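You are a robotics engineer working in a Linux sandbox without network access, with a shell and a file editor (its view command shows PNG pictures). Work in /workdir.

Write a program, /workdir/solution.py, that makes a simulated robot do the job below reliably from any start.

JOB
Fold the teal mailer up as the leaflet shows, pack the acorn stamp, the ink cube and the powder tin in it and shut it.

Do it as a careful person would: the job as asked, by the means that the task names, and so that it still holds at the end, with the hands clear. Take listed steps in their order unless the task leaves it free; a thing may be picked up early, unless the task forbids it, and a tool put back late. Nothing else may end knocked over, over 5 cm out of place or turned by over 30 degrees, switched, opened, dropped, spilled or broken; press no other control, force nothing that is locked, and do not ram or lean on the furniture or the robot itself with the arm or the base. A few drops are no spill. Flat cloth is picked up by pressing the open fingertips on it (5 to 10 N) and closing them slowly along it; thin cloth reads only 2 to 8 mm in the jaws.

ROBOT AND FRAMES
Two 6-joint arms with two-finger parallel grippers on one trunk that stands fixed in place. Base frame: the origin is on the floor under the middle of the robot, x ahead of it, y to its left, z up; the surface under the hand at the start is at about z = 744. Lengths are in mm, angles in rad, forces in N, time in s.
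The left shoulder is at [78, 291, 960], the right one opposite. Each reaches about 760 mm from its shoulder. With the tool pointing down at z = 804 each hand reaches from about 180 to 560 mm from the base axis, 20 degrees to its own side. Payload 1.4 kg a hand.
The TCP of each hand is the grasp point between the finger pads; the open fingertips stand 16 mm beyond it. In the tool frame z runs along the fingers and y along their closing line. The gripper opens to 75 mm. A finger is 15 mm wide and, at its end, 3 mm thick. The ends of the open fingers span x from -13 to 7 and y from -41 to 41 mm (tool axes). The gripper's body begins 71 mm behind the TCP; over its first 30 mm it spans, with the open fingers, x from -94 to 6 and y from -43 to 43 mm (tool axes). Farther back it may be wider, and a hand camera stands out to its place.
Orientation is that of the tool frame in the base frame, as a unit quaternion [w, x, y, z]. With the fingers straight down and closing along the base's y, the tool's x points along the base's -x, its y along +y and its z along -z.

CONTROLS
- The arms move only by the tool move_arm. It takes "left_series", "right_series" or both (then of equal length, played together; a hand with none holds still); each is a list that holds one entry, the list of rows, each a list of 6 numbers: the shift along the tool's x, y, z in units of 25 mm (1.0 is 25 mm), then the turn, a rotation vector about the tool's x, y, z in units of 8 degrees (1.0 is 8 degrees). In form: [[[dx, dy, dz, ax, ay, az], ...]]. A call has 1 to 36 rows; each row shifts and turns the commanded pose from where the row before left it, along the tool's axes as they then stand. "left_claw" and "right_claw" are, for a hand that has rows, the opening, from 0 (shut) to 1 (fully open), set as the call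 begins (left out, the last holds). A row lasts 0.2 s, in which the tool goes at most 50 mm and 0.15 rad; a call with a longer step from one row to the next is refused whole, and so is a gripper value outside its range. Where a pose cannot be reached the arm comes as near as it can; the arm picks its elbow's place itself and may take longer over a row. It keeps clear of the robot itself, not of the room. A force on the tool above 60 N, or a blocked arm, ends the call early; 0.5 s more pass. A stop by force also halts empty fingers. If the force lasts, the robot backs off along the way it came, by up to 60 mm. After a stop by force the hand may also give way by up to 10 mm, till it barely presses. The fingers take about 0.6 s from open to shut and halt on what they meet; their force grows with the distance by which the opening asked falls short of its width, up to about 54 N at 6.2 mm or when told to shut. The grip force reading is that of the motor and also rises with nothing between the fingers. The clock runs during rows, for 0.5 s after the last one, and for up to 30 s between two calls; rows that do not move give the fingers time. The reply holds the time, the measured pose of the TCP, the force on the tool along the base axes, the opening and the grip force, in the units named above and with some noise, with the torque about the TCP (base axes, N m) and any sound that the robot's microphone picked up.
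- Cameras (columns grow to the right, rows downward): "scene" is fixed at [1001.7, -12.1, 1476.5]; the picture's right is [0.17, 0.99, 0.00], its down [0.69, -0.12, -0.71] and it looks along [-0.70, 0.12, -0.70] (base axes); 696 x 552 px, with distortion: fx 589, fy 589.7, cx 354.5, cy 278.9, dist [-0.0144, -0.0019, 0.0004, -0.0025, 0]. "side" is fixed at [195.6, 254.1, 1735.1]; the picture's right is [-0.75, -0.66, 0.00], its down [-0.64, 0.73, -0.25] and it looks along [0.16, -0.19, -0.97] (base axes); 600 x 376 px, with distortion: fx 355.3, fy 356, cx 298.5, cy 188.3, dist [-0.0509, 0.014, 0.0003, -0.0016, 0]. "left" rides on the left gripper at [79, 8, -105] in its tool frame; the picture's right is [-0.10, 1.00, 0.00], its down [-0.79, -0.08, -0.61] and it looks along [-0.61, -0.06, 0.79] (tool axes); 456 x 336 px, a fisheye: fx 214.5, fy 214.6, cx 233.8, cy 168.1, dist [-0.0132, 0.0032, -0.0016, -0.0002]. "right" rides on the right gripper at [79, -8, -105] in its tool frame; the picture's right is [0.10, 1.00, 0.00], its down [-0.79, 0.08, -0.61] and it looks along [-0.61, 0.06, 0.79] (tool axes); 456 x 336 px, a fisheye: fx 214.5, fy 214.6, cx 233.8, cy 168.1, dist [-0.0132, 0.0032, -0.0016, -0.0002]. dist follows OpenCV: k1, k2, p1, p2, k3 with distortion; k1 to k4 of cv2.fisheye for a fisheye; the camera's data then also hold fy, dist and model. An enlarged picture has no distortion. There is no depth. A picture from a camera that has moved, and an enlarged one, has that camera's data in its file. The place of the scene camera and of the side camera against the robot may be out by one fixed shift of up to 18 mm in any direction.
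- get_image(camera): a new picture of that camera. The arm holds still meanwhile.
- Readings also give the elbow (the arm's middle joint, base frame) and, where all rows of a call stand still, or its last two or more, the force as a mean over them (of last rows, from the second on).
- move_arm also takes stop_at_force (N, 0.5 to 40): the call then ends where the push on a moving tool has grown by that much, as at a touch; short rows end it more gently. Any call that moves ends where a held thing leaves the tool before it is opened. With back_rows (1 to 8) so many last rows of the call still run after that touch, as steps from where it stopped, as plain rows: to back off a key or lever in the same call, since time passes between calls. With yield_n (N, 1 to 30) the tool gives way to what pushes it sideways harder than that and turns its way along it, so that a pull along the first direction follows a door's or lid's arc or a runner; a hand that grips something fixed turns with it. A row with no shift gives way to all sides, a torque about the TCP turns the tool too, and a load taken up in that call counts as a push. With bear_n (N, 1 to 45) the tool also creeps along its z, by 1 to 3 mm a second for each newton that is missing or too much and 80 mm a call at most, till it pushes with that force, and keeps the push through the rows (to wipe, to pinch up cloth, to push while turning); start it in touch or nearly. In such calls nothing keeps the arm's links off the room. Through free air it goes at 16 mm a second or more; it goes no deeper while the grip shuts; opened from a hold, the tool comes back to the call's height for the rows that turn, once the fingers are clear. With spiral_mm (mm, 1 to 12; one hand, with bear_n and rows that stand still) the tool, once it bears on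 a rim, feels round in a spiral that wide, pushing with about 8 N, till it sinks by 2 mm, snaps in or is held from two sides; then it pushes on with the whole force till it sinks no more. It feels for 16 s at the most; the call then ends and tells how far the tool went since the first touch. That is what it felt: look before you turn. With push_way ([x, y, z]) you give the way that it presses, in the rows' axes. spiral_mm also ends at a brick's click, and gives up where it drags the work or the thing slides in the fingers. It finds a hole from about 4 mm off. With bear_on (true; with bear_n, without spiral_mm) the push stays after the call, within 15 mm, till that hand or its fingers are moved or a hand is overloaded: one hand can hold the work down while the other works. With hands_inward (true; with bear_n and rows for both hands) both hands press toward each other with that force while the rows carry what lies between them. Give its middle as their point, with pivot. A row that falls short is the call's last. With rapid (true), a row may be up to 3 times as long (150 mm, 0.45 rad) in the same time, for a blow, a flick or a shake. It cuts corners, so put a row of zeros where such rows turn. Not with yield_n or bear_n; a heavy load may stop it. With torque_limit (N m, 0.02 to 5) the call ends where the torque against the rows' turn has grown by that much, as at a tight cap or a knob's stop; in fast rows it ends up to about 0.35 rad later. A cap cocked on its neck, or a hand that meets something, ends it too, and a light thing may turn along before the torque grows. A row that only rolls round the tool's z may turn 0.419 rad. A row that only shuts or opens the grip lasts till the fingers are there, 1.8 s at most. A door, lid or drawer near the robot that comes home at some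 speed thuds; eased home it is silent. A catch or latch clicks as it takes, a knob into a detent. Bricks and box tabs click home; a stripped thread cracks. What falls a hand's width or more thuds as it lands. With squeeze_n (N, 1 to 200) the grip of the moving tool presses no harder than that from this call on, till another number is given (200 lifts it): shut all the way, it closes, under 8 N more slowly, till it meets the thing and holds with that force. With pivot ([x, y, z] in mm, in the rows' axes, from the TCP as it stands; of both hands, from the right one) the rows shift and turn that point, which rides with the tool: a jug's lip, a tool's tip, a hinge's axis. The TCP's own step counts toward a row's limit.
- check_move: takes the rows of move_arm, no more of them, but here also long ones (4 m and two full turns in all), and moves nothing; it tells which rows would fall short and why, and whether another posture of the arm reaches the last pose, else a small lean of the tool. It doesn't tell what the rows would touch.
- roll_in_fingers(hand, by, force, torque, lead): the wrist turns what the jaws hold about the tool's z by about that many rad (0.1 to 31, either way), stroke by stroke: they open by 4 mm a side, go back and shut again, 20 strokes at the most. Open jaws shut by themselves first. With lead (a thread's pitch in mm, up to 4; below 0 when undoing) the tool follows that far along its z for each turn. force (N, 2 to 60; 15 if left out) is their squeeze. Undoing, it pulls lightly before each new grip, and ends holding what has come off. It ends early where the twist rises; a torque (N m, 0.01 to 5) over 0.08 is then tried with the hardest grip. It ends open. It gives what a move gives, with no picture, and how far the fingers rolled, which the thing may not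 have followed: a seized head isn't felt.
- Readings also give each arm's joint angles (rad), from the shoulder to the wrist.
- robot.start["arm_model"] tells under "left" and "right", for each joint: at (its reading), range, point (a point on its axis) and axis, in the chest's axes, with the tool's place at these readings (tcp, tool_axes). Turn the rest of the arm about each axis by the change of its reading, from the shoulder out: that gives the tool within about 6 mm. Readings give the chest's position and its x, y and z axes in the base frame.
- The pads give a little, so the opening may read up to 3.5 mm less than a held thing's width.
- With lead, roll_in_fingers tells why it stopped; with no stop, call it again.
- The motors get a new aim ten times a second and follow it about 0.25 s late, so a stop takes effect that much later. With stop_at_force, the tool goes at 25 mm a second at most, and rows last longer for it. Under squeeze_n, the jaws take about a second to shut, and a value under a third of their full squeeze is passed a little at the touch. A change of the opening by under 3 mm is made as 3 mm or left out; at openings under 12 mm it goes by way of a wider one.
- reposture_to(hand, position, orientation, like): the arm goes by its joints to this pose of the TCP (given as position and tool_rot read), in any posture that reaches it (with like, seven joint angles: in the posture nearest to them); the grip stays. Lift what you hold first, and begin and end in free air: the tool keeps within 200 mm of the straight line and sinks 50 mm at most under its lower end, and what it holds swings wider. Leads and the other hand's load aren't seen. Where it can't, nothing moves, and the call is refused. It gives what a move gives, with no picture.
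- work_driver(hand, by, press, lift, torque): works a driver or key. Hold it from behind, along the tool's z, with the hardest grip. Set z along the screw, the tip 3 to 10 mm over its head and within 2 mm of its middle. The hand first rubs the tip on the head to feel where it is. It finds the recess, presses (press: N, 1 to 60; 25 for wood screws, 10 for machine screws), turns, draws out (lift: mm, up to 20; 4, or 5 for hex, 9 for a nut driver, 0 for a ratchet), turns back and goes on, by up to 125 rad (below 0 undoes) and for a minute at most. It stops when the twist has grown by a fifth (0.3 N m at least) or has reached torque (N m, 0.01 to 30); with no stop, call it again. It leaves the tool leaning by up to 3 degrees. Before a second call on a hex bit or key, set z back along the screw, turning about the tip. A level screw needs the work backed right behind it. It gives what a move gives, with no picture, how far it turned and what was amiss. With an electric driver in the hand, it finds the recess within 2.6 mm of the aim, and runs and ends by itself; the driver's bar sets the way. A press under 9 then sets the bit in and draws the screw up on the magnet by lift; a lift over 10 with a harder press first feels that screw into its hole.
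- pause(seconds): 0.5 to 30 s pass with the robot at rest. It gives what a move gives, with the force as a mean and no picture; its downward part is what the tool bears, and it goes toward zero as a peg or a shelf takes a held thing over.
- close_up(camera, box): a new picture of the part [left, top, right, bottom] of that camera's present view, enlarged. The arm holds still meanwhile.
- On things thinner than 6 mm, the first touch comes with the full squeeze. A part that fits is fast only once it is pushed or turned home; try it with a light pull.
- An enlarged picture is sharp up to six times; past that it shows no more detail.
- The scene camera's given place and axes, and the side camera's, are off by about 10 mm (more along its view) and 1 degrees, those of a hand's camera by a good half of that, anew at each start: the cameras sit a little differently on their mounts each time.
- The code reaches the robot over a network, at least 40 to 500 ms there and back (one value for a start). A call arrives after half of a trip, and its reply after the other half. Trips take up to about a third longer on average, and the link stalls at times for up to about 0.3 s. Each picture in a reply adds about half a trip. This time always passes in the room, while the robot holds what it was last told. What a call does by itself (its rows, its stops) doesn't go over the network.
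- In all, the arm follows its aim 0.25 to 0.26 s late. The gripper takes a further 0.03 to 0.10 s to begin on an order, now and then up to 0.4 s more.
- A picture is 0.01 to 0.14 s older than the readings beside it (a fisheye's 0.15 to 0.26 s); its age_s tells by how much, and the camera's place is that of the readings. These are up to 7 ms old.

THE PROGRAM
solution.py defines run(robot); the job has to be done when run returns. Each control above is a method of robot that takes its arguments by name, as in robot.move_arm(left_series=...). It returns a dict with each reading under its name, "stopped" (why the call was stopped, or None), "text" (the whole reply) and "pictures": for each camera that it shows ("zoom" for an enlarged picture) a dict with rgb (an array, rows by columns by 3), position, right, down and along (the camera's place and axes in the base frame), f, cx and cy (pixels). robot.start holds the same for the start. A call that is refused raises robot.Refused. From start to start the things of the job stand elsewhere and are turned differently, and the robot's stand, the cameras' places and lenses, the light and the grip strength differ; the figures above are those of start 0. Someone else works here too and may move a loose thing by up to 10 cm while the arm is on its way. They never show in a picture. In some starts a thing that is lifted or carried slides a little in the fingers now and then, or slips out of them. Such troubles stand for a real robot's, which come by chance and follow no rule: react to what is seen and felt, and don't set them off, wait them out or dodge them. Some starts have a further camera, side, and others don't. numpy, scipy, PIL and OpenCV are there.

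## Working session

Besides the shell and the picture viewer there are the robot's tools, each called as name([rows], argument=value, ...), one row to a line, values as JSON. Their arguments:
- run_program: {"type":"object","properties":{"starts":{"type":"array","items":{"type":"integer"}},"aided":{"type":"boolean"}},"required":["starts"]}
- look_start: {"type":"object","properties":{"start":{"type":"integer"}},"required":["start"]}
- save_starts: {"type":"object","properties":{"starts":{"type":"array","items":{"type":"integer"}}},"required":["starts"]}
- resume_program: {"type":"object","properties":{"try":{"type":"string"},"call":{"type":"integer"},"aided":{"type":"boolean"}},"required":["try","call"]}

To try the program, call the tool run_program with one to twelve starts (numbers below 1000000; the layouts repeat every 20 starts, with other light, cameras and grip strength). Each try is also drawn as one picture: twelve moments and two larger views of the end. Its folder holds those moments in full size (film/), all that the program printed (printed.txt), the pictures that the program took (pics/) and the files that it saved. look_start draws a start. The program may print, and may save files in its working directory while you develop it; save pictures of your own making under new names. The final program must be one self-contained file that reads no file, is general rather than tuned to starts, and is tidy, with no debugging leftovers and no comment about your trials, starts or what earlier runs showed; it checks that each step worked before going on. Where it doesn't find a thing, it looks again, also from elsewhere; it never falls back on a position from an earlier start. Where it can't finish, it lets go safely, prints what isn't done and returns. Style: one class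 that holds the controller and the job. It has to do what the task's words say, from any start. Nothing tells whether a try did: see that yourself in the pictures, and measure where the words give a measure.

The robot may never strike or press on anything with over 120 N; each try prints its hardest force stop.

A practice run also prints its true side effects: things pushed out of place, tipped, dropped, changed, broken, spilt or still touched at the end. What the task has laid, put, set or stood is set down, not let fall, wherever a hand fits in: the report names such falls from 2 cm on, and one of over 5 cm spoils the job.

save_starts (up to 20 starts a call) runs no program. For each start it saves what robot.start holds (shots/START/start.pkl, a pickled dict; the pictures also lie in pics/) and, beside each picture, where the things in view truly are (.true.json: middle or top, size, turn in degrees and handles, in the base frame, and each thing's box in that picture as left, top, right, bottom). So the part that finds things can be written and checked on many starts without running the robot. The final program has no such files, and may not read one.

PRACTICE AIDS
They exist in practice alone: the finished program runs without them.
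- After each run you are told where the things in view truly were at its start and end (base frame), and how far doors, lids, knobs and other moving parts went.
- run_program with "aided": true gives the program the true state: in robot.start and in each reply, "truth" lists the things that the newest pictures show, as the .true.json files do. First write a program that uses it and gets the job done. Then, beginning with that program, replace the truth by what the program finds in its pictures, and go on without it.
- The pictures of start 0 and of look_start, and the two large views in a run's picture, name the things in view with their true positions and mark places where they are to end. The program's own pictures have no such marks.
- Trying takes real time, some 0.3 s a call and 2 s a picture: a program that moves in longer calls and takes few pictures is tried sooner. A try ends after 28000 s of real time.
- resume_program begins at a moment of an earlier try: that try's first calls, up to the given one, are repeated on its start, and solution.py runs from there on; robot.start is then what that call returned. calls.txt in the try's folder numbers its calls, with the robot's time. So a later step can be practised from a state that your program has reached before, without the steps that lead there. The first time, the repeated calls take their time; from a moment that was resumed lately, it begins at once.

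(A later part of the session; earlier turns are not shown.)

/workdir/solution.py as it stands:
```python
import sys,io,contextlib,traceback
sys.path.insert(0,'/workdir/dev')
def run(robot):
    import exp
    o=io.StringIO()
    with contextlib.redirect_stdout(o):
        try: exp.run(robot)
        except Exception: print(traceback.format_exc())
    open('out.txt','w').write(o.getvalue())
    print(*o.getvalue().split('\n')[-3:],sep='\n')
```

```bash
cd /workdir && cp solution.py dev/stub.py && cat > dev/final <<'E'
#!/bin/bash
grep -v 'self.debug = ' /workdir/dev/sol.py > /workdir/solution.py
E
cat > dev/devmode <<'E'
#!/bin/bash
cp /workdir/dev/stub.py /workdir/solution.py
E
chmod +x dev/final dev/devmode; grep '^== ' runs/082_start140/out.txt; df -h . | tail -1
```

```text
== 0 find the mailer, from call 0
== 1 lay the mailer out, from call 28
== 2 raise the front wall, from call 57
/dev/vda        252G   11G   71G  14% /
```

resume_program(try="082_start140", call=57, aided=true)

```text
start 140: the program ran to its end; ended at 804 s after 419 calls; force stops 1, the hardest at 61 N; side effects: none; picture: runs/083_start140/film.png
truly, at the start (base frame, mm): teal mailer middle [340.0, 232.0, 746.0], turned -64.0 degrees; acorn stamp middle [431.0, -208.0, 763.0], turned -124.0 degrees; teal mailer inside top [343.0, 234.0, 747.0], turned -64.0 degrees; ink cube middle [370.0, -162.0, 761.0], turned -138.0 degrees; powder tin middle [315.0, -108.0, 761.0], turned -120.0 degrees; teal mailer right front ear middle [317.0, 92.0, 746.0], turned to -0.0 degrees (shut 90.0, open 0.0); teal mailer front wall middle [265.0, 196.0, 746.0], turned to 0.0 degrees (shut 90.0, open 0.0); teal mailer right outer wall middle [395.0, 120.0, 746.0], turned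 to -0.0 degrees (shut 90.0, open 0.0); teal mailer right wall top middle [409.0, 91.0, 746.0], turned to 0.0 degrees (shut 90.0, open 0.0); teal mailer right inner wall middle [423.0, 63.0, 746.0], turned to 0.0 degrees (shut 90.0, open 0.0); teal mailer right back ear middle [464.0, 164.0, 746.0], turned to 0.0 degrees (shut 90.0, open 0.0); teal mailer back wall middle [414.0, 269.0, 746.0], turned to -0.0 degrees (shut 90.0, open 0.0); teal mailer left front ear middle [215.0, 301.0, 746.0], turned to -0.0 degrees (shut 90.0, open 0.0); teal mailer left outer wall middle [285.0, 345.0, 746.0], turned to -0.0 degrees (shut 90.0, open 0.0); teal mailer left wall top middle [270.0, 374.0, 746.0], turned to 0.0 degrees (shut 90.0, open 0.0); teal mailer right lid wing middle [534.0, 210.0, 746.0], turned to 0.0 degrees (shut 90.0, open 0.0)
truly, at the end (base frame, mm): teal mailer middle [375.0, 127.0, 746.0], turned -88.0 degrees; acorn stamp middle [373.0, 181.0, 757.0], turned -89.0 degrees; teal mailer inside top [379.0, 127.0, 747.0], turned -88.0 degrees; ink cube middle [375.0, 130.0, 756.0], turned -89.0 degrees; powder tin middle [377.0, 86.0, 756.0], turned -64.0 degrees; teal mailer left wall top middle [372.0, 220.0, 804.0], turned to 94.6 degrees (shut 90.0, open 0.0); teal mailer left front ear middle [341.0, 219.0, 774.0], turned to 89.5 degrees (shut 90.0, open 0.0); teal mailer left outer wall middle [372.0, 223.0, 775.0], turned to 89.6 degrees (shut 90.0, open 0.0); teal mailer left lid wing middle [373.0, 212.0, 780.0], turned to 88.1 degrees (shut 90.0, open 0.0); teal mailer left inner wall middle [372.0, 216.0, 775.0], turned to 85.5 degrees (shut 90.0, open 0.0); stamp set parts board middle [374.0, -161.0, 748.0], turned -130.0 degrees; teal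 mailer left back ear middle [402.0, 221.0, 773.0], turned to 89.5 degrees (shut 90.0, open 0.0); teal mailer lid middle [375.0, 127.0, 801.0], turned to 91.3 degrees (shut 90.0, open 0.0); teal mailer front wall middle [320.0, 126.0, 775.0], turned to 89.1 degrees (shut 90.0, open 0.0); teal mailer tuck flap middle [323.0, 126.0, 774.0], turned to 88.3 degrees (shut 90.0, open 0.0); teal mailer back wall middle [428.0, 129.0, 775.0], turned to 91.3 degrees (shut 90.0, open 0.0)
truly, parts that move: teal mailer right front ear turns from 90 (shut) to 0 (open) degrees: -0 at the start, -76.8 to 170.1 on the way, 89.5 at the end; teal mailer front wall turns from 90 (shut) to 0 (open) degrees: 0 at the start, 0 to 160.9 on the way, 89.1 at the end; teal mailer right outer wall turns from 90 (shut) to 0 (open) degrees: -0 at the start, -0.1 to 90.2 on the way, 89.6 at the end; teal mailer right wall top turns from 90 (shut) to 0 (open) degrees: 0 at the start, 0 to 147.1 on the way, 82 at the end; teal mailer right inner wall turns from 90 (shut) to 0 (open) degrees: 0 at the start, 0 to 108.3 on the way, 97.2 at the end; teal mailer right back ear turns from 90 (shut) to 0 (open) degrees: 0 at the start, -75.3 to 164.9 on the way, 89.5 at the end; teal mailer back wall turns from 90 (shut) to 0 (open) degrees: -0 at the start, -0 to 160.2 on the way, 91.3 at the end; teal mailer left front ear turns from 90 (shut) to 0 (open) degrees: -0 at the start, -76.8 to 170.9 on the way, 89.5 at the end
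 1560#476 R 431 -106 187 e 0 1 -2 F 0 3 0 g10 | 
OK to 18 call 476 clock 803.9
```

```bash
cd /workdir && grep -n 'STOP\|TROUBLE' runs/083_start140/out.txt; dev/final; python -m pyflakes solution.py 2>&1 | head; grep -n 'print\|import' solution.py
```

```text
204:  STOP 251 stopped in row 1 (right hand): the force on the tool passed its limit at 61 N (the readings are from after the stop); the commanded pose is now the measured one
405:  STOP 441 stopped in row 1 (left hand): the held thing left the tool; the commanded pose is now the measured one
python3.13: No module named pyflakes
6:import re
7:from collections import namedtuple
8:from contextlib import suppress
9:from functools import partial
10:from itertools import product
12:import cv2
13:import numpy as np
14:from scipy.optimize import least_squares
15:from scipy.spatial.transform import Rotation
1216:                printed = np.ptp(np.nanpercentile(warmth[part], (10, 95))) > .3
1217:                if halved == (name == CUBE) and printed and np.nanmedian(top[part, 0]) > dim:
1600:            print(f'Stopped: {trouble}. Not done: {", ".join(todo)}.')
```

run_program(starts=[142,143,145,146,151,152,153,157,158,159])

```text
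start 142: the program ran to its end; ended at 887 s after 486 calls; force stops 1, the hardest at 60 N; side effects: none; picture: runs/084_start142/film.png
truly, at the start (base frame, mm): teal mailer middle [409.0, 196.0, 751.0], turned -127.0 degrees; acorn stamp middle [424.0, -181.0, 768.0], turned -108.0 degrees; teal mailer inside top [412.0, 193.0, 752.0], turned -127.0 degrees; ink cube middle [357.0, -155.0, 767.0], turned -122.0 degrees; powder tin middle [294.0, -119.0, 766.0], turned -104.0 degrees; teal mailer right outer wall middle [333.0, 96.0, 751.0], turned to -0.0 degrees (shut 90.0, open 0.0); teal mailer right front ear middle [273.0, 153.0, 751.0], turned to -0.0 degrees (shut 90.0, open 0.0); teal mailer right wall top middle [313.0, 71.0, 751.0], turned to 0.0 degrees (shut 90.0, open 0.0); teal mailer right inner wall middle [294.0, 45.0, 751.0], turned to 0.0 degrees (shut 90.0, open 0.0); teal mailer right back ear middle [403.0, 54.0, 751.0], turned to 0.0 degrees (shut 90.0, open 0.0); teal mailer front wall middle [343.0, 246.0, 751.0], turned to 0.0 degrees (shut 90.0, open 0.0); stamp set parts board middle [358.0, -152.0, 753.0], turned -114.0 degrees; teal mailer back wall middle [475.0, 145.0, 751.0], turned to -0.0 degrees (shut 90.0, open 0.0); teal mailer right lid wing middle [475.0, 11.0, 751.0], turned to 0.0 degrees (shut 90.0, open 0.0); teal mailer lid middle [539.0, 95.0, 751.0], turned to -0.0 degrees (shut 90.0, open 0.0); teal mailer left front ear middle [415.0, 337.0, 751.0], turned to -0.0 degrees (shut 90.0, open 0.0)
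truly, at the end (base frame, mm): teal mailer middle [389.0, 111.0, 751.0], turned -89.0 degrees; acorn stamp middle [387.0, 165.0, 762.0], turned 0.0 degrees; teal mailer inside top [393.0, 111.0, 752.0], turned -89.0 degrees; ink cube middle [388.0, 116.0, 761.0], turned -90.0 degrees; powder tin middle [387.0, 65.0, 761.0], turned -51.0 degrees; teal mailer left wall top middle [388.0, 204.0, 809.0], turned to 93.8 degrees (shut 90.0, open 0.0); stamp set parts board middle [369.0, -149.0, 753.0], turned -113.0 degrees; teal mailer left front ear middle [357.0, 203.0, 779.0], turned to 89.5 degrees (shut 90.0, open 0.0); teal mailer left outer wall middle [387.0, 207.0, 780.0], turned to 89.5 degrees (shut 90.0, open 0.0); teal mailer left lid wing middle [389.0, 196.0, 785.0], turned to 88.9 degrees (shut 90.0, open 0.0); teal mailer left inner wall middle [388.0, 200.0, 780.0], turned to 85.5 degrees (shut 90.0, open 0.0); teal mailer left back ear middle [417.0, 204.0, 778.0], turned to 89.5 degrees (shut 90.0, open 0.0); teal mailer lid middle [390.0, 111.0, 806.0], turned to 91.5 degrees (shut 90.0, open 0.0); teal mailer front wall middle [335.0, 110.0, 780.0], turned to 89.3 degrees (shut 90.0, open 0.0); teal mailer tuck flap middle [338.0, 110.0, 779.0], turned to 88.1 degrees (shut 90.0, open 0.0); teal mailer back wall middle [443.0, 112.0, 780.0], turned to 91.1 degrees (shut 90.0, open 0.0)
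truly, parts that move: teal mailer right outer wall turns from 90 (shut) to 0 (open) degrees: -0 at the start, -0 to 90.4 on the way, 89.6 at the end; teal mailer right front ear turns from 90 (shut) to 0 (open) degrees: -0 at the start, -76.4 to 169.9 on the way, 89.5 at the end; teal mailer right wall top turns from 90 (shut) to 0 (open) degrees: 0 at the start, 0 to 154.4 on the way, 94.1 at the end; teal mailer right inner wall turns from 90 (shut) to 0 (open) degrees: 0 at the start, 0 to 107.6 on the way, 86.2 at the end; teal mailer right back ear turns from 90 (shut) to 0 (open) degrees: 0 at the start, -77.7 to 167.6 on the way, 89.5 at the end; teal mailer front wall turns from 90 (shut) to 0 (open) degrees: 0 at the start, 0 to 160.7 on the way, 89.3 at the end; teal mailer back wall turns from 90 (shut) to 0 (open) degrees: -0 at the start, -0 to 160.9 on the way, 91.1 at the end; teal mailer right lid wing turns from 90 (shut) to 0 (open) degrees: 0 at the start, -1.5 to 172 on the way, 103.3 at the end

start 143: the program ran to its end; ended at 909 s after 483 calls; force stops 0; side effects: none; picture: runs/084_start143/film.png
truly, at the start (base frame, mm): teal mailer middle [429.0, 106.0, 751.0], turned -96.0 degrees; acorn stamp middle [518.0, -198.0, 767.0], turned 97.0 degrees; teal mailer inside top [432.0, 106.0, 752.0], turned -96.0 degrees; ink cube middle [587.0, -193.0, 766.0], turned 83.0 degrees; powder tin middle [657.0, -198.0, 766.0], turned 101.0 degrees; teal mailer right front ear middle [336.0, -1.0, 751.0], turned to -0.0 degrees (shut 90.0, open 0.0); teal mailer front wall middle [346.0, 114.0, 751.0], turned to 0.0 degrees (shut 90.0, open 0.0); teal mailer right outer wall middle [416.0, -18.0, 751.0], turned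 to -0.0 degrees (shut 90.0, open 0.0); teal mailer right wall top middle [413.0, -50.0, 751.0], turned to 0.0 degrees (shut 90.0, open 0.0); teal mailer left front ear middle [359.0, 230.0, 751.0], turned to -0.0 degrees (shut 90.0, open 0.0); teal mailer right inner wall middle [410.0, -82.0, 751.0], turned to 0.0 degrees (shut 90.0, open 0.0); teal mailer left outer wall middle [441.0, 231.0, 751.0], turned to -0.0 degrees (shut 90.0, open 0.0); teal mailer right back ear middle [498.0, -17.0, 751.0], turned to 0.0 degrees (shut 90.0, open 0.0); teal mailer back wall middle [511.0, 98.0, 751.0], turned to -0.0 degrees (shut 90.0, open 0.0); teal mailer left wall top middle [444.0, 263.0, 751.0], turned to 0.0 degrees (shut 90.0, open 0.0); teal mailer left inner wall middle [447.0, 294.0, 751.0], turned to 0.0 degrees (shut 90.0, open 0.0)
truly, at the end (base frame, mm): teal mailer middle [379.0, 129.0, 751.0], turned -85.0 degrees; acorn stamp middle [384.0, 81.0, 762.0], turned -175.0 degrees; teal mailer inside top [383.0, 129.0, 752.0], turned -85.0 degrees; ink cube middle [379.0, 124.0, 761.0], turned -175.0 degrees; powder tin middle [375.0, 176.0, 762.0], turned -174.0 degrees; teal mailer left wall top middle [371.0, 221.0, 809.0], turned to 90.5 degrees (shut 90.0, open 0.0); teal mailer left front ear middle [340.0, 218.0, 779.0], turned to 89.5 degrees (shut 90.0, open 0.0); teal mailer left outer wall middle [370.0, 225.0, 780.0], turned to 89.5 degrees (shut 90.0, open 0.0); teal mailer left lid wing middle [372.0, 214.0, 785.0], turned to 88.1 degrees (shut 90.0, open 0.0); teal mailer left inner wall middle [371.0, 218.0, 780.0], turned to 89.6 degrees (shut 90.0, open 0.0); teal mailer left back ear middle [400.0, 224.0, 778.0], turned to 89.5 degrees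 (shut 90.0, open 0.0); teal mailer lid middle [379.0, 129.0, 806.0], turned to 91.3 degrees (shut 90.0, open 0.0); teal mailer front wall middle [325.0, 124.0, 779.0], turned to 89.1 degrees (shut 90.0, open 0.0); teal mailer tuck flap middle [328.0, 124.0, 778.0], turned to 88.3 degrees (shut 90.0, open 0.0); teal mailer back wall middle [432.0, 134.0, 780.0], turned to 91.3 degrees (shut 90.0, open 0.0); stamp set parts board middle [587.0, -197.0, 753.0], turned 91.0 degrees
truly, parts that move: teal mailer right front ear turns from 90 (shut) to 0 (open) degrees: -0 at the start, -77.5 to 169.6 on the way, 89.5 at the end; teal mailer front wall turns from 90 (shut) to 0 (open) degrees: 0 at the start, 0 to 161 on the way, 89.1 at the end; teal mailer right outer wall turns from 90 (shut) to 0 (open) degrees: -0 at the start, -0 to 90.4 on the way, 89.5 at the end; teal mailer right wall top turns from 90 (shut) to 0 (open) degrees: 0 at the start, 0 to 127.7 on the way, 89.8 at the end; teal mailer left front ear turns from 90 (shut) to 0 (open) degrees: -0 at the start, -77.5 to 171.8 on the way, 89.5 at the end; teal mailer right inner wall turns from 90 (shut) to 0 (open) degrees: 0 at the start, 0 to 100.2 on the way, 89.5 at the end; teal mailer left outer wall turns from 90 (shut) to 0 (open) degrees: -0 at the start, -0 to 90 on the way, 89.5 at the end; teal mailer right back ear turns from 90 (shut) to 0 (open) degrees: 0 at the start, -77.1 to 164.3 on the way, 89.5 at the end

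start 145: the program ran to its end; ended at 880 s after 459 calls; force stops 0; side effects: none; picture: runs/084_start145/film.png
truly, at the start (base frame, mm): teal mailer middle [443.0, 133.0, 739.0], turned -123.0 degrees; acorn stamp middle [483.0, -368.0, 755.0], turned -175.0 degrees; teal mailer inside top [447.0, 131.0, 740.0], turned -123.0 degrees; ink cube middle [481.0, -295.0, 754.0], turned 171.0 degrees; powder tin middle [490.0, -223.0, 754.0], turned -171.0 degrees; teal mailer right front ear middle [312.0, 80.0, 739.0], turned to -0.0 degrees (shut 90.0, open 0.0); teal mailer right outer wall middle [375.0, 28.0, 739.0], turned to -0.0 degrees (shut 90.0, open 0.0); teal mailer front wall middle [374.0, 178.0, 739.0], turned to 0.0 degrees (shut 90.0, open 0.0); teal mailer right wall top middle [358.0, 1.0, 739.0], turned to 0.0 degrees (shut 90.0, open 0.0); teal mailer right inner wall middle [341.0, -26.0, 739.0], turned to 0.0 degrees (shut 90.0, open 0.0); teal mailer right back ear middle [449.0, -9.0, 739.0], turned to 0.0 degrees (shut 90.0, open 0.0); teal mailer back wall middle [513.0, 88.0, 739.0], turned to -0.0 degrees (shut 90.0, open 0.0); teal mailer left front ear middle [438.0, 275.0, 739.0], turned to -0.0 degrees (shut 90.0, open 0.0); teal mailer left outer wall middle [511.0, 238.0, 739.0], turned to -0.0 degrees (shut 90.0, open 0.0); teal mailer right lid wing middle [525.0, -45.0, 739.0], turned to 0.0 degrees (shut 90.0, open 0.0); teal mailer lid middle [581.0, 44.0, 739.0], turned to -0.0 degrees (shut 90.0, open 0.0)
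truly, at the end (base frame, mm): teal mailer middle [389.0, 134.0, 739.0], turned -88.0 degrees; acorn stamp middle [389.0, 88.0, 750.0], turned -88.0 degrees; teal mailer inside top [393.0, 134.0, 740.0], turned -88.0 degrees; ink cube middle [390.0, 135.0, 750.0], turned -88.0 degrees; powder tin middle [388.0, 181.0, 750.0], turned -90.0 degrees; teal mailer left wall top middle [385.0, 226.0, 797.0], turned to 82.8 degrees (shut 90.0, open 0.0); teal mailer left front ear middle [355.0, 225.0, 767.0], turned to 89.5 degrees (shut 90.0, open 0.0); teal mailer left outer wall middle [385.0, 229.0, 768.0], turned to 89.6 degrees (shut 90.0, open 0.0); teal mailer left inner wall middle [385.0, 222.0, 769.0], turned to 96.5 degrees (shut 90.0, open 0.0); teal mailer left lid wing middle [386.0, 218.0, 773.0], turned to 88.9 degrees (shut 90.0, open 0.0); teal mailer left back ear middle [415.0, 227.0, 766.0], turned to 89.5 degrees (shut 90.0, open 0.0); stamp set parts board middle [486.0, -295.0, 741.0], turned 179.0 degrees; teal mailer lid middle [389.0, 134.0, 795.0], turned to 91.4 degrees (shut 90.0, open 0.0); teal mailer front wall middle [334.0, 131.0, 768.0], turned to 89.2 degrees (shut 90.0, open 0.0); teal mailer tuck flap middle [337.0, 132.0, 767.0], turned to 88.2 degrees (shut 90.0, open 0.0); teal mailer back wall middle [442.0, 136.0, 768.0], turned to 91.1 degrees (shut 90.0, open 0.0)
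truly, parts that move: teal mailer right front ear turns from 90 (shut) to 0 (open) degrees: -0 at the start, -72.8 to 168.5 on the way, 89.5 at the end; teal mailer right outer wall turns from 90 (shut) to 0 (open) degrees: -0 at the start, -0 to 90.4 on the way, 89.6 at the end; teal mailer front wall turns from 90 (shut) to 0 (open) degrees: 0 at the start, 0 to 159.6 on the way, 89.2 at the end; teal mailer right wall top turns from 90 (shut) to 0 (open) degrees: 0 at the start, 0 to 119.9 on the way, 83.4 at the end; teal mailer right inner wall turns from 90 (shut) to 0 (open) degrees: 0 at the start, -0.2 to 107.1 on the way, 95.9 at the end; teal mailer right back ear turns from 90 (shut) to 0 (open) degrees: 0 at the start, -76 to 167.2 on the way, 89.5 at the end; teal mailer back wall turns from 90 (shut) to 0 (open) degrees: -0 at the start, -0.1 to 160.4 on the way, 91.1 at the end; teal mailer left front ear turns from 90 (shut) to 0 (open) degrees: -0 at the start, -72.8 to 167.3 on the way, 89.5 at the end

start 146: the program ran to its end; ended at 828 s after 430 calls; force stops 0; side effects: none; picture: runs/084_start146/film.png
truly, at the start (base frame, mm): teal mailer middle [382.0, 157.0, 745.0], turned -80.0 degrees; acorn stamp middle [527.0, -157.0, 762.0], turned 38.0 degrees; teal mailer inside top [386.0, 157.0, 746.0], turned -80.0 degrees; ink cube middle [573.0, -222.0, 761.0], turned 24.0 degrees; powder tin middle [609.0, -293.0, 760.0], turned 42.0 degrees; teal mailer right front ear middle [321.0, 29.0, 745.0], turned to -0.0 degrees (shut 90.0, open 0.0); teal mailer front wall middle [301.0, 143.0, 745.0], turned to 0.0 degrees (shut 90.0, open 0.0); teal mailer right outer wall middle [403.0, 33.0, 745.0], turned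 to -0.0 degrees (shut 90.0, open 0.0); teal mailer right wall top middle [408.0, 1.0, 745.0], turned to 0.0 degrees (shut 90.0, open 0.0); teal mailer right inner wall middle [414.0, -30.0, 745.0], turned to 0.0 degrees (shut 90.0, open 0.0); teal mailer right back ear middle [482.0, 56.0, 745.0], turned to 0.0 degrees (shut 90.0, open 0.0); teal mailer back wall middle [464.0, 170.0, 745.0], turned to -0.0 degrees (shut 90.0, open 0.0); teal mailer left front ear middle [282.0, 258.0, 745.0], turned to -0.0 degrees (shut 90.0, open 0.0); teal mailer left outer wall middle [362.0, 280.0, 745.0], turned to -0.0 degrees (shut 90.0, open 0.0); teal mailer left wall top middle [356.0, 312.0, 745.0], turned to 0.0 degrees (shut 90.0, open 0.0); stamp set parts board middle [569.0, -224.0, 748.0], turned 32.0 degrees
truly, at the end (base frame, mm): teal mailer middle [380.0, 135.0, 745.0], turned -82.0 degrees; acorn stamp middle [383.0, 94.0, 756.0], turned 97.0 degrees; teal mailer inside top [384.0, 135.0, 746.0], turned -82.0 degrees; ink cube middle [378.0, 140.0, 755.0], turned 98.0 degrees; powder tin middle [371.0, 188.0, 755.0], turned 140.0 degrees; teal mailer left wall top middle [368.0, 227.0, 803.0], turned to 94.7 degrees (shut 90.0, open 0.0); teal mailer left front ear middle [338.0, 222.0, 773.0], turned to 89.5 degrees (shut 90.0, open 0.0); teal mailer left outer wall middle [367.0, 230.0, 774.0], turned to 89.6 degrees (shut 90.0, open 0.0); teal mailer left lid wing middle [370.0, 219.0, 780.0], turned to 88.1 degrees (shut 90.0, open 0.0); teal mailer left inner wall middle [368.0, 223.0, 774.0], turned to 85.4 degrees (shut 90.0, open 0.0); teal mailer left back ear middle [397.0, 231.0, 772.0], turned to 89.5 degrees (shut 90.0, open 0.0); teal mailer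 lid middle [381.0, 135.0, 801.0], turned to 91.5 degrees (shut 90.0, open 0.0); teal mailer front wall middle [327.0, 127.0, 774.0], turned to 89.2 degrees (shut 90.0, open 0.0); teal mailer tuck flap middle [330.0, 128.0, 773.0], turned to 88.0 degrees (shut 90.0, open 0.0); stamp set parts board middle [575.0, -232.0, 748.0], turned 32.0 degrees; teal mailer back wall middle [433.0, 142.0, 774.0], turned to 91.0 degrees (shut 90.0, open 0.0)
truly, parts that move: teal mailer right front ear turns from 90 (shut) to 0 (open) degrees: -0 at the start, -75.3 to 170.2 on the way, 89.5 at the end; teal mailer front wall turns from 90 (shut) to 0 (open) degrees: 0 at the start, 0 to 160.5 on the way, 89.2 at the end; teal mailer right outer wall turns from 90 (shut) to 0 (open) degrees: -0 at the start, -0 to 90 on the way, 89.6 at the end; teal mailer right wall top turns from 90 (shut) to 0 (open) degrees: 0 at the start, 0 to 142.3 on the way, 94.4 at the end; teal mailer right inner wall turns from 90 (shut) to 0 (open) degrees: 0 at the start, 0 to 109.5 on the way, 85.7 at the end; teal mailer right back ear turns from 90 (shut) to 0 (open) degrees: 0 at the start, -77.3 to 168.6 on the way, 89.5 at the end; teal mailer back wall turns from 90 (shut) to 0 (open) degrees: -0 at the start, -0 to 160.8 on the way, 91 at the end; teal mailer left front ear turns from 90 (shut) to 0 (open) degrees: -0 at the start, -75.3 to 170.7 on the way, 89.5 at the end

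start 151: the program ran to its end; ended at 800 s after 450 calls; force stops 0; side effects: none; picture: runs/084_start151/film.png
truly, at the start (base frame, mm): teal mailer middle [501.0, 138.0, 737.0], turned -60.0 degrees; acorn stamp middle [486.0, -150.0, 754.0], turned -37.0 degrees; teal mailer inside top [505.0, 140.0, 739.0], turned -60.0 degrees; ink cube middle [439.0, -206.0, 753.0], turned -51.0 degrees; powder tin middle [383.0, -255.0, 753.0], turned -33.0 degrees; teal mailer left front ear middle [373.0, 199.0, 737.0], turned to -0.0 degrees (shut 90.0, open 0.0); teal mailer front wall middle [429.0, 97.0, 737.0], turned to 0.0 degrees (shut 90.0, open 0.0); stamp set parts board middle [436.0, -204.0, 740.0], turned -43.0 degrees; teal mailer left outer wall middle [440.0, 247.0, 737.0], turned to -0.0 degrees (shut 90.0, open 0.0); teal mailer left wall top middle [424.0, 275.0, 737.0], turned to 0.0 degrees (shut 90.0, open 0.0); teal mailer left inner wall middle [408.0, 303.0, 737.0], turned to 0.0 degrees (shut 90.0, open 0.0); teal mailer right front ear middle [488.0, -3.0, 737.0], turned to -0.0 degrees (shut 90.0, open 0.0); teal mailer left back ear middle [515.0, 279.0, 737.0], turned to 0.0 degrees (shut 90.0, open 0.0); teal mailer back wall middle [574.0, 179.0, 737.0], turned to -0.0 degrees (shut 90.0, open 0.0); teal mailer right outer wall middle [563.0, 29.0, 737.0], turned to -0.0 degrees (shut 90.0, open 0.0); teal mailer right wall top middle [579.0, 1.0, 737.0], turned to 0.0 degrees (shut 90.0, open 0.0)
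truly, at the end (base frame, mm): teal mailer middle [386.0, 98.0, 737.0], turned -92.0 degrees; acorn stamp middle [390.0, 151.0, 749.0], turned -1.0 degrees; teal mailer inside top [390.0, 97.0, 739.0], turned -92.0 degrees; ink cube middle [386.0, 110.0, 747.0], turned 0.0 degrees; powder tin middle [385.0, 53.0, 748.0], turned 45.0 degrees; stamp set parts board middle [443.0, -206.0, 740.0], turned -44.0 degrees; teal mailer left wall top middle [389.0, 190.0, 795.0], turned to 93.3 degrees (shut 90.0, open 0.0); teal mailer left front ear middle [358.0, 191.0, 765.0], turned to 89.5 degrees (shut 90.0, open 0.0); teal mailer left outer wall middle [389.0, 194.0, 766.0], turned to 89.6 degrees (shut 90.0, open 0.0); teal mailer left lid wing middle [390.0, 183.0, 772.0], turned to 88.2 degrees (shut 90.0, open 0.0); teal mailer left inner wall middle [389.0, 187.0, 766.0], turned to 86.7 degrees (shut 90.0, open 0.0); teal mailer left back ear middle [419.0, 189.0, 764.0], turned to 89.5 degrees (shut 90.0, open 0.0); teal mailer lid middle [387.0, 98.0, 793.0], turned to 91.5 degrees (shut 90.0, open 0.0); teal mailer front wall middle [332.0, 99.0, 766.0], turned to 89.4 degrees (shut 90.0, open 0.0); teal mailer tuck flap middle [335.0, 99.0, 765.0], turned to 88.0 degrees (shut 90.0, open 0.0); teal mailer right wall top middle [384.0, 5.0, 795.0], turned to 94.4 degrees (shut 90.0, open 0.0)
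truly, parts that move: teal mailer left front ear turns from 90 (shut) to 0 (open) degrees: -0 at the start, -76.5 to 172 on the way, 89.5 at the end; teal mailer front wall turns from 90 (shut) to 0 (open) degrees: 0 at the start, 0 to 160.8 on the way, 89.4 at the end; teal mailer left outer wall turns from 90 (shut) to 0 (open) degrees: -0 at the start, -0 to 90.4 on the way, 89.6 at the end; teal mailer left wall top turns from 90 (shut) to 0 (open) degrees: 0 at the start, 0 to 136.4 on the way, 93.3 at the end; teal mailer left inner wall turns from 90 (shut) to 0 (open) degrees: 0 at the start, 0 to 107 on the way, 86.7 at the end; teal mailer right front ear turns from 90 (shut) to 0 (open) degrees: -0 at the start, -76.5 to 169.2 on the way, 89.5 at the end; teal mailer left back ear turns from 90 (shut) to 0 (open) degrees: 0 at the start, -78.3 to 157.6 on the way, 89.5 at the end; teal mailer back wall turns from 90 (shut) to 0 (open) degrees: -0 at the start, -0 to 161.1 on the way, 91 at the end

start 152: the program ran to its end; ended at 896 s after 485 calls; force stops 0; side effects: none; picture: runs/084_start152/film.png
truly, at the start (base frame, mm): teal mailer middle [387.0, 248.0, 747.0], turned -73.0 degrees; acorn stamp middle [585.0, -158.0, 764.0], turned -137.0 degrees; teal mailer inside top [391.0, 249.0, 748.0], turned -73.0 degrees; ink cube middle [540.0, -105.0, 763.0], turned -151.0 degrees; powder tin middle [504.0, -46.0, 763.0], turned -133.0 degrees; teal mailer front wall middle [308.0, 224.0, 747.0], turned to 0.0 degrees (shut 90.0, open 0.0); teal mailer right front ear middle [343.0, 113.0, 747.0], turned to -0.0 degrees (shut 90.0, open 0.0); teal mailer right outer wall middle [423.0, 128.0, 747.0], turned to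 -0.0 degrees (shut 90.0, open 0.0); teal mailer right wall top middle [433.0, 97.0, 747.0], turned to 0.0 degrees (shut 90.0, open 0.0); teal mailer back wall middle [466.0, 272.0, 747.0], turned to -0.0 degrees (shut 90.0, open 0.0); teal mailer left front ear middle [275.0, 335.0, 747.0], turned to -0.0 degrees (shut 90.0, open 0.0); teal mailer right back ear middle [499.0, 161.0, 747.0], turned to 0.0 degrees (shut 90.0, open 0.0); teal mailer right inner wall middle [442.0, 67.0, 747.0], turned to 0.0 degrees (shut 90.0, open 0.0); teal mailer left outer wall middle [350.0, 367.0, 747.0], turned to -0.0 degrees (shut 90.0, open 0.0); teal mailer left wall top middle [341.0, 398.0, 747.0], turned to 0.0 degrees (shut 90.0, open 0.0); teal mailer left back ear middle [431.0, 383.0, 747.0], turned to 0.0 degrees (shut 90.0, open 0.0)
truly, at the end (base frame, mm): teal mailer middle [395.0, 164.0, 747.0], turned -87.0 degrees; acorn stamp middle [391.0, 211.0, 758.0], turned -88.0 degrees; teal mailer inside top [399.0, 164.0, 748.0], turned -87.0 degrees; ink cube middle [393.0, 163.0, 757.0], turned -88.0 degrees; powder tin middle [395.0, 118.0, 758.0], turned -71.0 degrees; teal mailer left wall top middle [390.0, 256.0, 805.0], turned to 94.7 degrees (shut 90.0, open 0.0); teal mailer left front ear middle [359.0, 254.0, 775.0], turned to 89.5 degrees (shut 90.0, open 0.0); teal mailer left outer wall middle [390.0, 260.0, 776.0], turned to 89.6 degrees (shut 90.0, open 0.0); teal mailer left lid wing middle [391.0, 249.0, 781.0], turned to 88.7 degrees (shut 90.0, open 0.0); teal mailer left inner wall middle [390.0, 253.0, 776.0], turned to 84.8 degrees (shut 90.0, open 0.0); teal mailer left back ear middle [420.0, 258.0, 774.0], turned to 89.5 degrees (shut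 90.0, open 0.0); teal mailer lid middle [396.0, 164.0, 803.0], turned to 91.5 degrees (shut 90.0, open 0.0); teal mailer front wall middle [341.0, 160.0, 776.0], turned to 89.3 degrees (shut 90.0, open 0.0); teal mailer tuck flap middle [344.0, 161.0, 775.0], turned to 88.1 degrees (shut 90.0, open 0.0); teal mailer back wall middle [449.0, 167.0, 776.0], turned to 91.1 degrees (shut 90.0, open 0.0); teal mailer right lid wing middle [401.0, 84.0, 782.0], turned to 103.2 degrees (shut 90.0, open 0.0)
truly, parts that move: teal mailer front wall turns from 90 (shut) to 0 (open) degrees: 0 at the start, 0 to 159.2 on the way, 89.3 at the end; teal mailer right front ear turns from 90 (shut) to 0 (open) degrees: -0 at the start, -71.3 to 167.7 on the way, 89.5 at the end; teal mailer right outer wall turns from 90 (shut) to 0 (open) degrees: -0 at the start, -0 to 90.4 on the way, 89.6 at the end; teal mailer right wall top turns from 90 (shut) to 0 (open) degrees: 0 at the start, -0.6 to 149 on the way, 94.8 at the end; teal mailer back wall turns from 90 (shut) to 0 (open) degrees: -0 at the start, -0 to 161.2 on the way, 91.1 at the end; teal mailer left front ear turns from 90 (shut) to 0 (open) degrees: -0 at the start, -71.3 to 167.7 on the way, 89.5 at the end; teal mailer right back ear turns from 90 (shut) to 0 (open) degrees: 0 at the start, -78.6 to 155.9 on the way, 89.5 at the end; teal mailer right inner wall turns from 90 (shut) to 0 (open) degrees: 0 at the start, -1.9 to 111.1 on the way, 85.4 at the end

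start 153: the program ran to its end; ended at 962 s after 590 calls; force stops 0; side effects: none; picture: runs/084_start153/film.png
truly, at the start (base frame, mm): teal mailer middle [341.0, 173.0, 748.0], turned -112.0 degrees; acorn stamp middle [526.0, -251.0, 764.0], turned -131.0 degrees; teal mailer inside top [344.0, 171.0, 749.0], turned -112.0 degrees; ink cube middle [474.0, -201.0, 763.0], turned -145.0 degrees; powder tin middle [430.0, -143.0, 763.0], turned -127.0 degrees; teal mailer right front ear middle [222.0, 95.0, 748.0], turned to -0.0 degrees (shut 90.0, open 0.0); teal mailer right outer wall middle [294.0, 57.0, 748.0], turned to -0.0 degrees (shut 90.0, open 0.0); teal mailer right wall top middle [282.0, 27.0, 748.0], turned to 0.0 degrees (shut 90.0, open 0.0); teal mailer right inner wall middle [270.0, -3.0, 748.0], turned to 0.0 degrees (shut 90.0, open 0.0); teal mailer front wall middle [264.0, 203.0, 748.0], turned to 0.0 degrees (shut 90.0, open 0.0); teal mailer right back ear middle [373.0, 34.0, 748.0], turned to 0.0 degrees (shut 90.0, open 0.0); teal mailer back wall middle [418.0, 142.0, 748.0], turned to -0.0 degrees (shut 90.0, open 0.0); teal mailer right lid wing middle [454.0, 13.0, 748.0], turned to 0.0 degrees (shut 90.0, open 0.0); teal mailer left front ear middle [308.0, 311.0, 748.0], turned to -0.0 degrees (shut 90.0, open 0.0); teal mailer left outer wall middle [387.0, 289.0, 748.0], turned to -0.0 degrees (shut 90.0, open 0.0); teal mailer lid middle [493.0, 111.0, 748.0], turned to -0.0 degrees (shut 90.0, open 0.0)
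truly, at the end (base frame, mm): teal mailer middle [386.0, 116.0, 748.0], turned -87.0 degrees; acorn stamp middle [386.0, 169.0, 759.0], turned -87.0 degrees; teal mailer inside top [390.0, 116.0, 749.0], turned -87.0 degrees; ink cube middle [387.0, 118.0, 758.0], turned -88.0 degrees; powder tin middle [389.0, 69.0, 758.0], turned -60.0 degrees; teal mailer left wall top middle [382.0, 209.0, 806.0], turned to 91.6 degrees (shut 90.0, open 0.0); teal mailer left front ear middle [351.0, 207.0, 776.0], turned to 89.5 degrees (shut 90.0, open 0.0); teal mailer left outer wall middle [381.0, 212.0, 777.0], turned to 89.5 degrees (shut 90.0, open 0.0); teal mailer left lid wing middle [383.0, 201.0, 782.0], turned to 88.4 degrees (shut 90.0, open 0.0); teal mailer left inner wall middle [382.0, 205.0, 777.0], turned to 88.2 degrees (shut 90.0, open 0.0); teal mailer left back ear middle [411.0, 210.0, 775.0], turned to 89.5 degrees (shut 90.0, open 0.0); stamp set parts board middle [488.0, -192.0, 750.0], turned -137.0 degrees; teal mailer lid middle [387.0, 116.0, 803.0], turned to 91.4 degrees (shut 90.0, open 0.0); teal mailer front wall middle [332.0, 113.0, 777.0], turned to 89.3 degrees (shut 90.0, open 0.0); teal mailer tuck flap middle [335.0, 114.0, 776.0], turned to 88.1 degrees (shut 90.0, open 0.0); teal mailer back wall middle [440.0, 119.0, 777.0], turned to 91.1 degrees (shut 90.0, open 0.0)
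truly, parts that move: teal mailer right front ear turns from 90 (shut) to 0 (open) degrees: -0 at the start, -77.3 to 169.8 on the way, 89.5 at the end; teal mailer right outer wall turns from 90 (shut) to 0 (open) degrees: -0 at the start, -0.1 to 90.6 on the way, 89.7 at the end; teal mailer right wall top turns from 90 (shut) to 0 (open) degrees: 0 at the start, 0 to 81.1 on the way, 77 at the end; teal mailer right inner wall turns from 90 (shut) to 0 (open) degrees: 0 at the start, -0.4 to 144.2 on the way, 102.1 at the end; teal mailer front wall turns from 90 (shut) to 0 (open) degrees: 0 at the start, 0 to 161 on the way, 89.3 at the end; teal mailer right back ear turns from 90 (shut) to 0 (open) degrees: 0 at the start, -77.3 to 169.6 on the way, 89.5 at the end; teal mailer back wall turns from 90 (shut) to 0 (open) degrees: -0 at the start, -0 to 160.8 on the way, 91.1 at the end; teal mailer right lid wing turns from 90 (shut) to 0 (open) degrees: 0 at the start, -0.1 to 172 on the way, 103.2 at the end

start 157: the program ran to its end; ended at 869 s after 458 calls; force stops 0; side effects: none; picture: runs/084_start157/film.png
truly, at the start (base frame, mm): teal mailer middle [403.0, 112.0, 742.0], turned -121.0 degrees; acorn stamp middle [462.0, -336.0, 759.0], turned -129.0 degrees; teal mailer inside top [407.0, 110.0, 743.0], turned -121.0 degrees; ink cube middle [406.0, -287.0, 757.0], turned -143.0 degrees; powder tin middle [359.0, -230.0, 757.0], turned -125.0 degrees; teal mailer right front ear middle [273.0, 55.0, 742.0], turned to -0.0 degrees (shut 90.0, open 0.0); teal mailer right outer wall middle [339.0, 5.0, 742.0], turned to -0.0 degrees (shut 90.0, open 0.0); teal mailer right wall top middle [322.0, -22.0, 742.0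], turned to 0.0 degrees (shut 90.0, open 0.0); teal mailer right inner wall middle [305.0, -49.0, 742.0], turned to 0.0 degrees (shut 90.0, open 0.0); teal mailer front wall middle [333.0, 155.0, 742.0], turned to 0.0 degrees (shut 90.0, open 0.0); teal mailer right back ear middle [413.0, -29.0, 742.0], turned to 0.0 degrees (shut 90.0, open 0.0); stamp set parts board middle [409.0, -284.0, 744.0], turned -135.0 degrees; teal mailer back wall middle [475.0, 69.0, 742.0], turned to -0.0 degrees (shut 90.0, open 0.0); teal mailer right lid wing middle [490.0, -64.0, 742.0], turned to 0.0 degrees (shut 90.0, open 0.0); teal mailer left front ear middle [394.0, 254.0, 742.0], turned to -0.0 degrees (shut 90.0, open 0.0); teal mailer left outer wall middle [468.0, 219.0, 742.0], turned to -0.0 degrees (shut 90.0, open 0.0)
truly, at the end (base frame, mm): teal mailer middle [370.0, 127.0, 742.0], turned -86.0 degrees; acorn stamp middle [367.0, 181.0, 753.0], turned 3.0 degrees; teal mailer inside top [374.0, 127.0, 743.0], turned -86.0 degrees; ink cube middle [369.0, 137.0, 752.0], turned -87.0 degrees; powder tin middle [373.0, 83.0, 752.0], turned -44.0 degrees; stamp set parts board middle [410.0, -284.0, 744.0], turned -135.0 degrees; teal mailer left wall top middle [364.0, 219.0, 800.0], turned to 83.2 degrees (shut 90.0, open 0.0); teal mailer left front ear middle [333.0, 217.0, 770.0], turned to 89.5 degrees (shut 90.0, open 0.0); teal mailer left outer wall middle [364.0, 223.0, 771.0], turned to 89.6 degrees (shut 90.0, open 0.0); teal mailer left inner wall middle [364.0, 216.0, 772.0], turned to 96.4 degrees (shut 90.0, open 0.0); teal mailer left lid wing middle [365.0, 212.0, 776.0], turned to 88.5 degrees (shut 90.0, open 0.0); teal mailer left back ear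 middle [393.0, 221.0, 769.0], turned to 89.5 degrees (shut 90.0, open 0.0); teal mailer lid middle [370.0, 127.0, 797.0], turned to 91.3 degrees (shut 90.0, open 0.0); teal mailer front wall middle [315.0, 123.0, 770.0], turned to 89.1 degrees (shut 90.0, open 0.0); teal mailer tuck flap middle [318.0, 124.0, 769.0], turned to 88.3 degrees (shut 90.0, open 0.0); teal mailer back wall middle [423.0, 130.0, 771.0], turned to 91.2 degrees (shut 90.0, open 0.0)
truly, parts that move: teal mailer right front ear turns from 90 (shut) to 0 (open) degrees: -0 at the start, -78.4 to 170.1 on the way, 89.5 at the end; teal mailer right outer wall turns from 90 (shut) to 0 (open) degrees: -0 at the start, -0 to 90.4 on the way, 89.6 at the end; teal mailer right wall top turns from 90 (shut) to 0 (open) degrees: 0 at the start, 0 to 136.3 on the way, 83 at the end; teal mailer right inner wall turns from 90 (shut) to 0 (open) degrees: 0 at the start, 0 to 110.6 on the way, 96.4 at the end; teal mailer front wall turns from 90 (shut) to 0 (open) degrees: 0 at the start, 0 to 161.4 on the way, 89.1 at the end; teal mailer right back ear turns from 90 (shut) to 0 (open) degrees: 0 at the start, -77.6 to 166.7 on the way, 89.5 at the end; teal mailer back wall turns from 90 (shut) to 0 (open) degrees: -0 at the start, -0 to 160.9 on the way, 91.2 at the end; teal mailer right lid wing turns from 90 (shut) to 0 (open) degrees: 0 at the start, -0.1 to 172 on the way, 103.3 at the end

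start 158: the program ran to its end; ended at 809 s after 482 calls; force stops 1, the hardest at 60 N; side effects: none; picture: runs/084_start158/film.png
truly, at the start (base frame, mm): teal mailer middle [450.0, 267.0, 746.0], turned -72.0 degrees; acorn stamp middle [538.0, -120.0, 762.0], turned 73.0 degrees; teal mailer inside top [453.0, 268.0, 747.0], turned -72.0 degrees; ink cube middle [611.0, -146.0, 762.0], turned 59.0 degrees; powder tin middle [679.0, -182.0, 761.0], turned 77.0 degrees; teal mailer front wall middle [371.0, 241.0, 746.0], turned to 0.0 degrees (shut 90.0, open 0.0); teal mailer right front ear middle [408.0, 131.0, 746.0], turned to -0.0 degrees (shut 90.0, open 0.0); teal mailer left front ear middle [336.0, 352.0, 746.0], turned to -0.0 degrees (shut 90.0, open 0.0); teal mailer right outer wall middle [488.0, 148.0, 746.0], turned to -0.0 degrees (shut 90.0, open 0.0); teal mailer right wall top middle [498.0, 117.0, 746.0], turned to 0.0 degrees (shut 90.0, open 0.0); teal mailer right inner wall middle [508.0, 87.0, 746.0], turned to 0.0 degrees (shut 90.0, open 0.0); teal mailer left outer wall middle [411.0, 386.0, 746.0], turned to -0.0 degrees (shut 90.0, open 0.0); teal mailer back wall middle [529.0, 293.0, 746.0], turned to -0.0 degrees (shut 90.0, open 0.0); teal mailer left wall top middle [401.0, 416.0, 746.0], turned to 0.0 degrees (shut 90.0, open 0.0); teal mailer right back ear middle [563.0, 182.0, 746.0], turned to 0.0 degrees (shut 90.0, open 0.0); teal mailer left inner wall middle [391.0, 447.0, 746.0], turned to 0.0 degrees (shut 90.0, open 0.0)
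truly, at the end (base frame, mm): teal mailer middle [370.0, 129.0, 746.0], turned -84.0 degrees; acorn stamp middle [375.0, 84.0, 757.0], turned -174.0 degrees; teal mailer inside top [374.0, 129.0, 747.0], turned -84.0 degrees; ink cube middle [370.0, 130.0, 757.0], turned 96.0 degrees; powder tin middle [366.0, 187.0, 756.0], turned 159.0 degrees; teal mailer left wall top middle [361.0, 221.0, 804.0], turned to 94.4 degrees (shut 90.0, open 0.0); teal mailer left outer wall middle [360.0, 224.0, 775.0], turned to 89.6 degrees (shut 90.0, open 0.0); teal mailer left front ear middle [330.0, 218.0, 774.0], turned to 89.5 degrees (shut 90.0, open 0.0); teal mailer left lid wing middle [362.0, 213.0, 780.0], turned to 88.1 degrees (shut 90.0, open 0.0); teal mailer left inner wall middle [361.0, 217.0, 775.0], turned to 85.6 degrees (shut 90.0, open 0.0); teal mailer left back ear middle [390.0, 224.0, 773.0], turned to 89.5 degrees (shut 90.0, open 0.0); teal mailer lid middle [371.0, 129.0, 802.0], turned to 91.5 degrees (shut 90.0, open 0.0); teal mailer front wall middle [316.0, 123.0, 775.0], turned to 89.3 degrees (shut 90.0, open 0.0); teal mailer tuck flap middle [319.0, 123.0, 774.0], turned to 88.0 degrees (shut 90.0, open 0.0); teal mailer back wall middle [423.0, 134.0, 775.0], turned to 91.0 degrees (shut 90.0, open 0.0); teal mailer right wall top middle [380.0, 36.0, 804.0], turned to 94.7 degrees (shut 90.0, open 0.0)
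truly, parts that move: teal mailer front wall turns from 90 (shut) to 0 (open) degrees: 0 at the start, 0 to 160.6 on the way, 89.3 at the end; teal mailer right front ear turns from 90 (shut) to 0 (open) degrees: -0 at the start, -76.1 to 170.7 on the way, 89.5 at the end; teal mailer left front ear turns from 90 (shut) to 0 (open) degrees: -0 at the start, -76.1 to 170.6 on the way, 89.5 at the end; teal mailer right outer wall turns from 90 (shut) to 0 (open) degrees: -0 at the start, -0 to 90.4 on the way, 89.6 at the end; teal mailer right wall top turns from 90 (shut) to 0 (open) degrees: 0 at the start, 0 to 142.9 on the way, 94.7 at the end; teal mailer right inner wall turns from 90 (shut) to 0 (open) degrees: 0 at the start, 0 to 109.1 on the way, 85.4 at the end; teal mailer left outer wall turns from 90 (shut) to 0 (open) degrees: -0 at the start, -0 to 90.4 on the way, 89.6 at the end; teal mailer back wall turns from 90 (shut) to 0 (open) degrees: -0 at the start, -0 to 160.6 on the way, 91 at the end

start 159: the program ran to its end; ended at 820 s after 469 calls; force stops 0; side effects: none; picture: runs/084_start159/film.png
truly, at the start (base frame, mm): teal mailer middle [446.0, 117.0, 748.0], turned -105.0 degrees; acorn stamp middle [598.0, -346.0, 765.0], turned 176.0 degrees; teal mailer inside top [450.0, 115.0, 750.0], turned -105.0 degrees; ink cube middle [607.0, -267.0, 764.0], turned 162.0 degrees; powder tin middle [627.0, -190.0, 764.0], turned -180.0 degrees; teal mailer front wall middle [366.0, 139.0, 748.0], turned to 0.0 degrees (shut 90.0, open 0.0); teal mailer right front ear middle [337.0, 26.0, 748.0], turned to -0.0 degrees (shut 90.0, open 0.0); teal mailer right outer wall middle [413.0, -4.0, 748.0], turned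 to -0.0 degrees (shut 90.0, open 0.0); teal mailer left front ear middle [398.0, 250.0, 748.0], turned to -0.0 degrees (shut 90.0, open 0.0); teal mailer right wall top middle [404.0, -35.0, 748.0], turned to 0.0 degrees (shut 90.0, open 0.0); teal mailer right inner wall middle [396.0, -66.0, 748.0], turned to 0.0 degrees (shut 90.0, open 0.0); teal mailer left outer wall middle [479.0, 237.0, 748.0], turned to -0.0 degrees (shut 90.0, open 0.0); teal mailer back wall middle [526.0, 94.0, 748.0], turned to -0.0 degrees (shut 90.0, open 0.0); teal mailer right back ear middle [494.0, -17.0, 748.0], turned to 0.0 degrees (shut 90.0, open 0.0); teal mailer left wall top middle [488.0, 268.0, 748.0], turned to 0.0 degrees (shut 90.0, open 0.0); teal mailer left back ear middle [556.0, 207.0, 748.0], turned to 0.0 degrees (shut 90.0, open 0.0)
truly, at the end (base frame, mm): teal mailer middle [372.0, 128.0, 748.0], turned -90.0 degrees; acorn stamp middle [378.0, 84.0, 760.0], turned -90.0 degrees; ink cube middle [374.0, 125.0, 759.0], turned -90.0 degrees; powder tin middle [374.0, 177.0, 758.0], turned -101.0 degrees; teal mailer left wall top middle [372.0, 220.0, 807.0], turned to 82.1 degrees (shut 90.0, open 0.0); teal mailer left front ear middle [341.0, 220.0, 776.0], turned to 89.5 degrees (shut 90.0, open 0.0); teal mailer left outer wall middle [372.0, 224.0, 778.0], turned to 89.6 degrees (shut 90.0, open 0.0); teal mailer left inner wall middle [372.0, 217.0, 779.0], turned to 97.1 degrees (shut 90.0, open 0.0); teal mailer left lid wing middle [373.0, 213.0, 783.0], turned to 88.9 degrees (shut 90.0, open 0.0); teal mailer left back ear middle [402.0, 220.0, 776.0], turned to 89.5 degrees (shut 90.0, open 0.0); teal mailer lid middle [373.0, 128.0, 804.0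], turned to 91.3 degrees (shut 90.0, open 0.0); teal mailer front wall middle [318.0, 128.0, 777.0], turned to 89.1 degrees (shut 90.0, open 0.0); teal mailer tuck flap middle [321.0, 128.0, 776.0], turned to 88.3 degrees (shut 90.0, open 0.0); teal mailer back wall middle [426.0, 128.0, 778.0], turned to 91.2 degrees (shut 90.0, open 0.0); teal mailer right lid wing middle [373.0, 59.0, 790.0], turned to 138.4 degrees (shut 90.0, open 0.0); teal mailer right wall top middle [373.0, 35.0, 807.0], turned to 84.6 degrees (shut 90.0, open 0.0)
truly, parts that move: teal mailer front wall turns from 90 (shut) to 0 (open) degrees: 0 at the start, 0 to 160.3 on the way, 89.1 at the end; teal mailer right front ear turns from 90 (shut) to 0 (open) degrees: -0 at the start, -74.8 to 169.3 on the way, 89.5 at the end; teal mailer right outer wall turns from 90 (shut) to 0 (open) degrees: -0 at the start, -0 to 90.4 on the way, 89.5 at the end; teal mailer left front ear turns from 90 (shut) to 0 (open) degrees: -0 at the start, -74.8 to 171.8 on the way, 89.5 at the end; teal mailer right wall top turns from 90 (shut) to 0 (open) degrees: 0 at the start, 0 to 151.7 on the way, 84.6 at the end; teal mailer right inner wall turns from 90 (shut) to 0 (open) degrees: 0 at the start, 0 to 103.6 on the way, 94.7 at the end; teal mailer left outer wall turns from 90 (shut) to 0 (open) degrees: -0 at the start, -0 to 90.4 on the way, 89.6 at the end; teal mailer back wall turns from 90 (shut) to 0 (open) degrees: -0 at the start, -0.1 to 160.8 on the way, 91.2 at the end
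```

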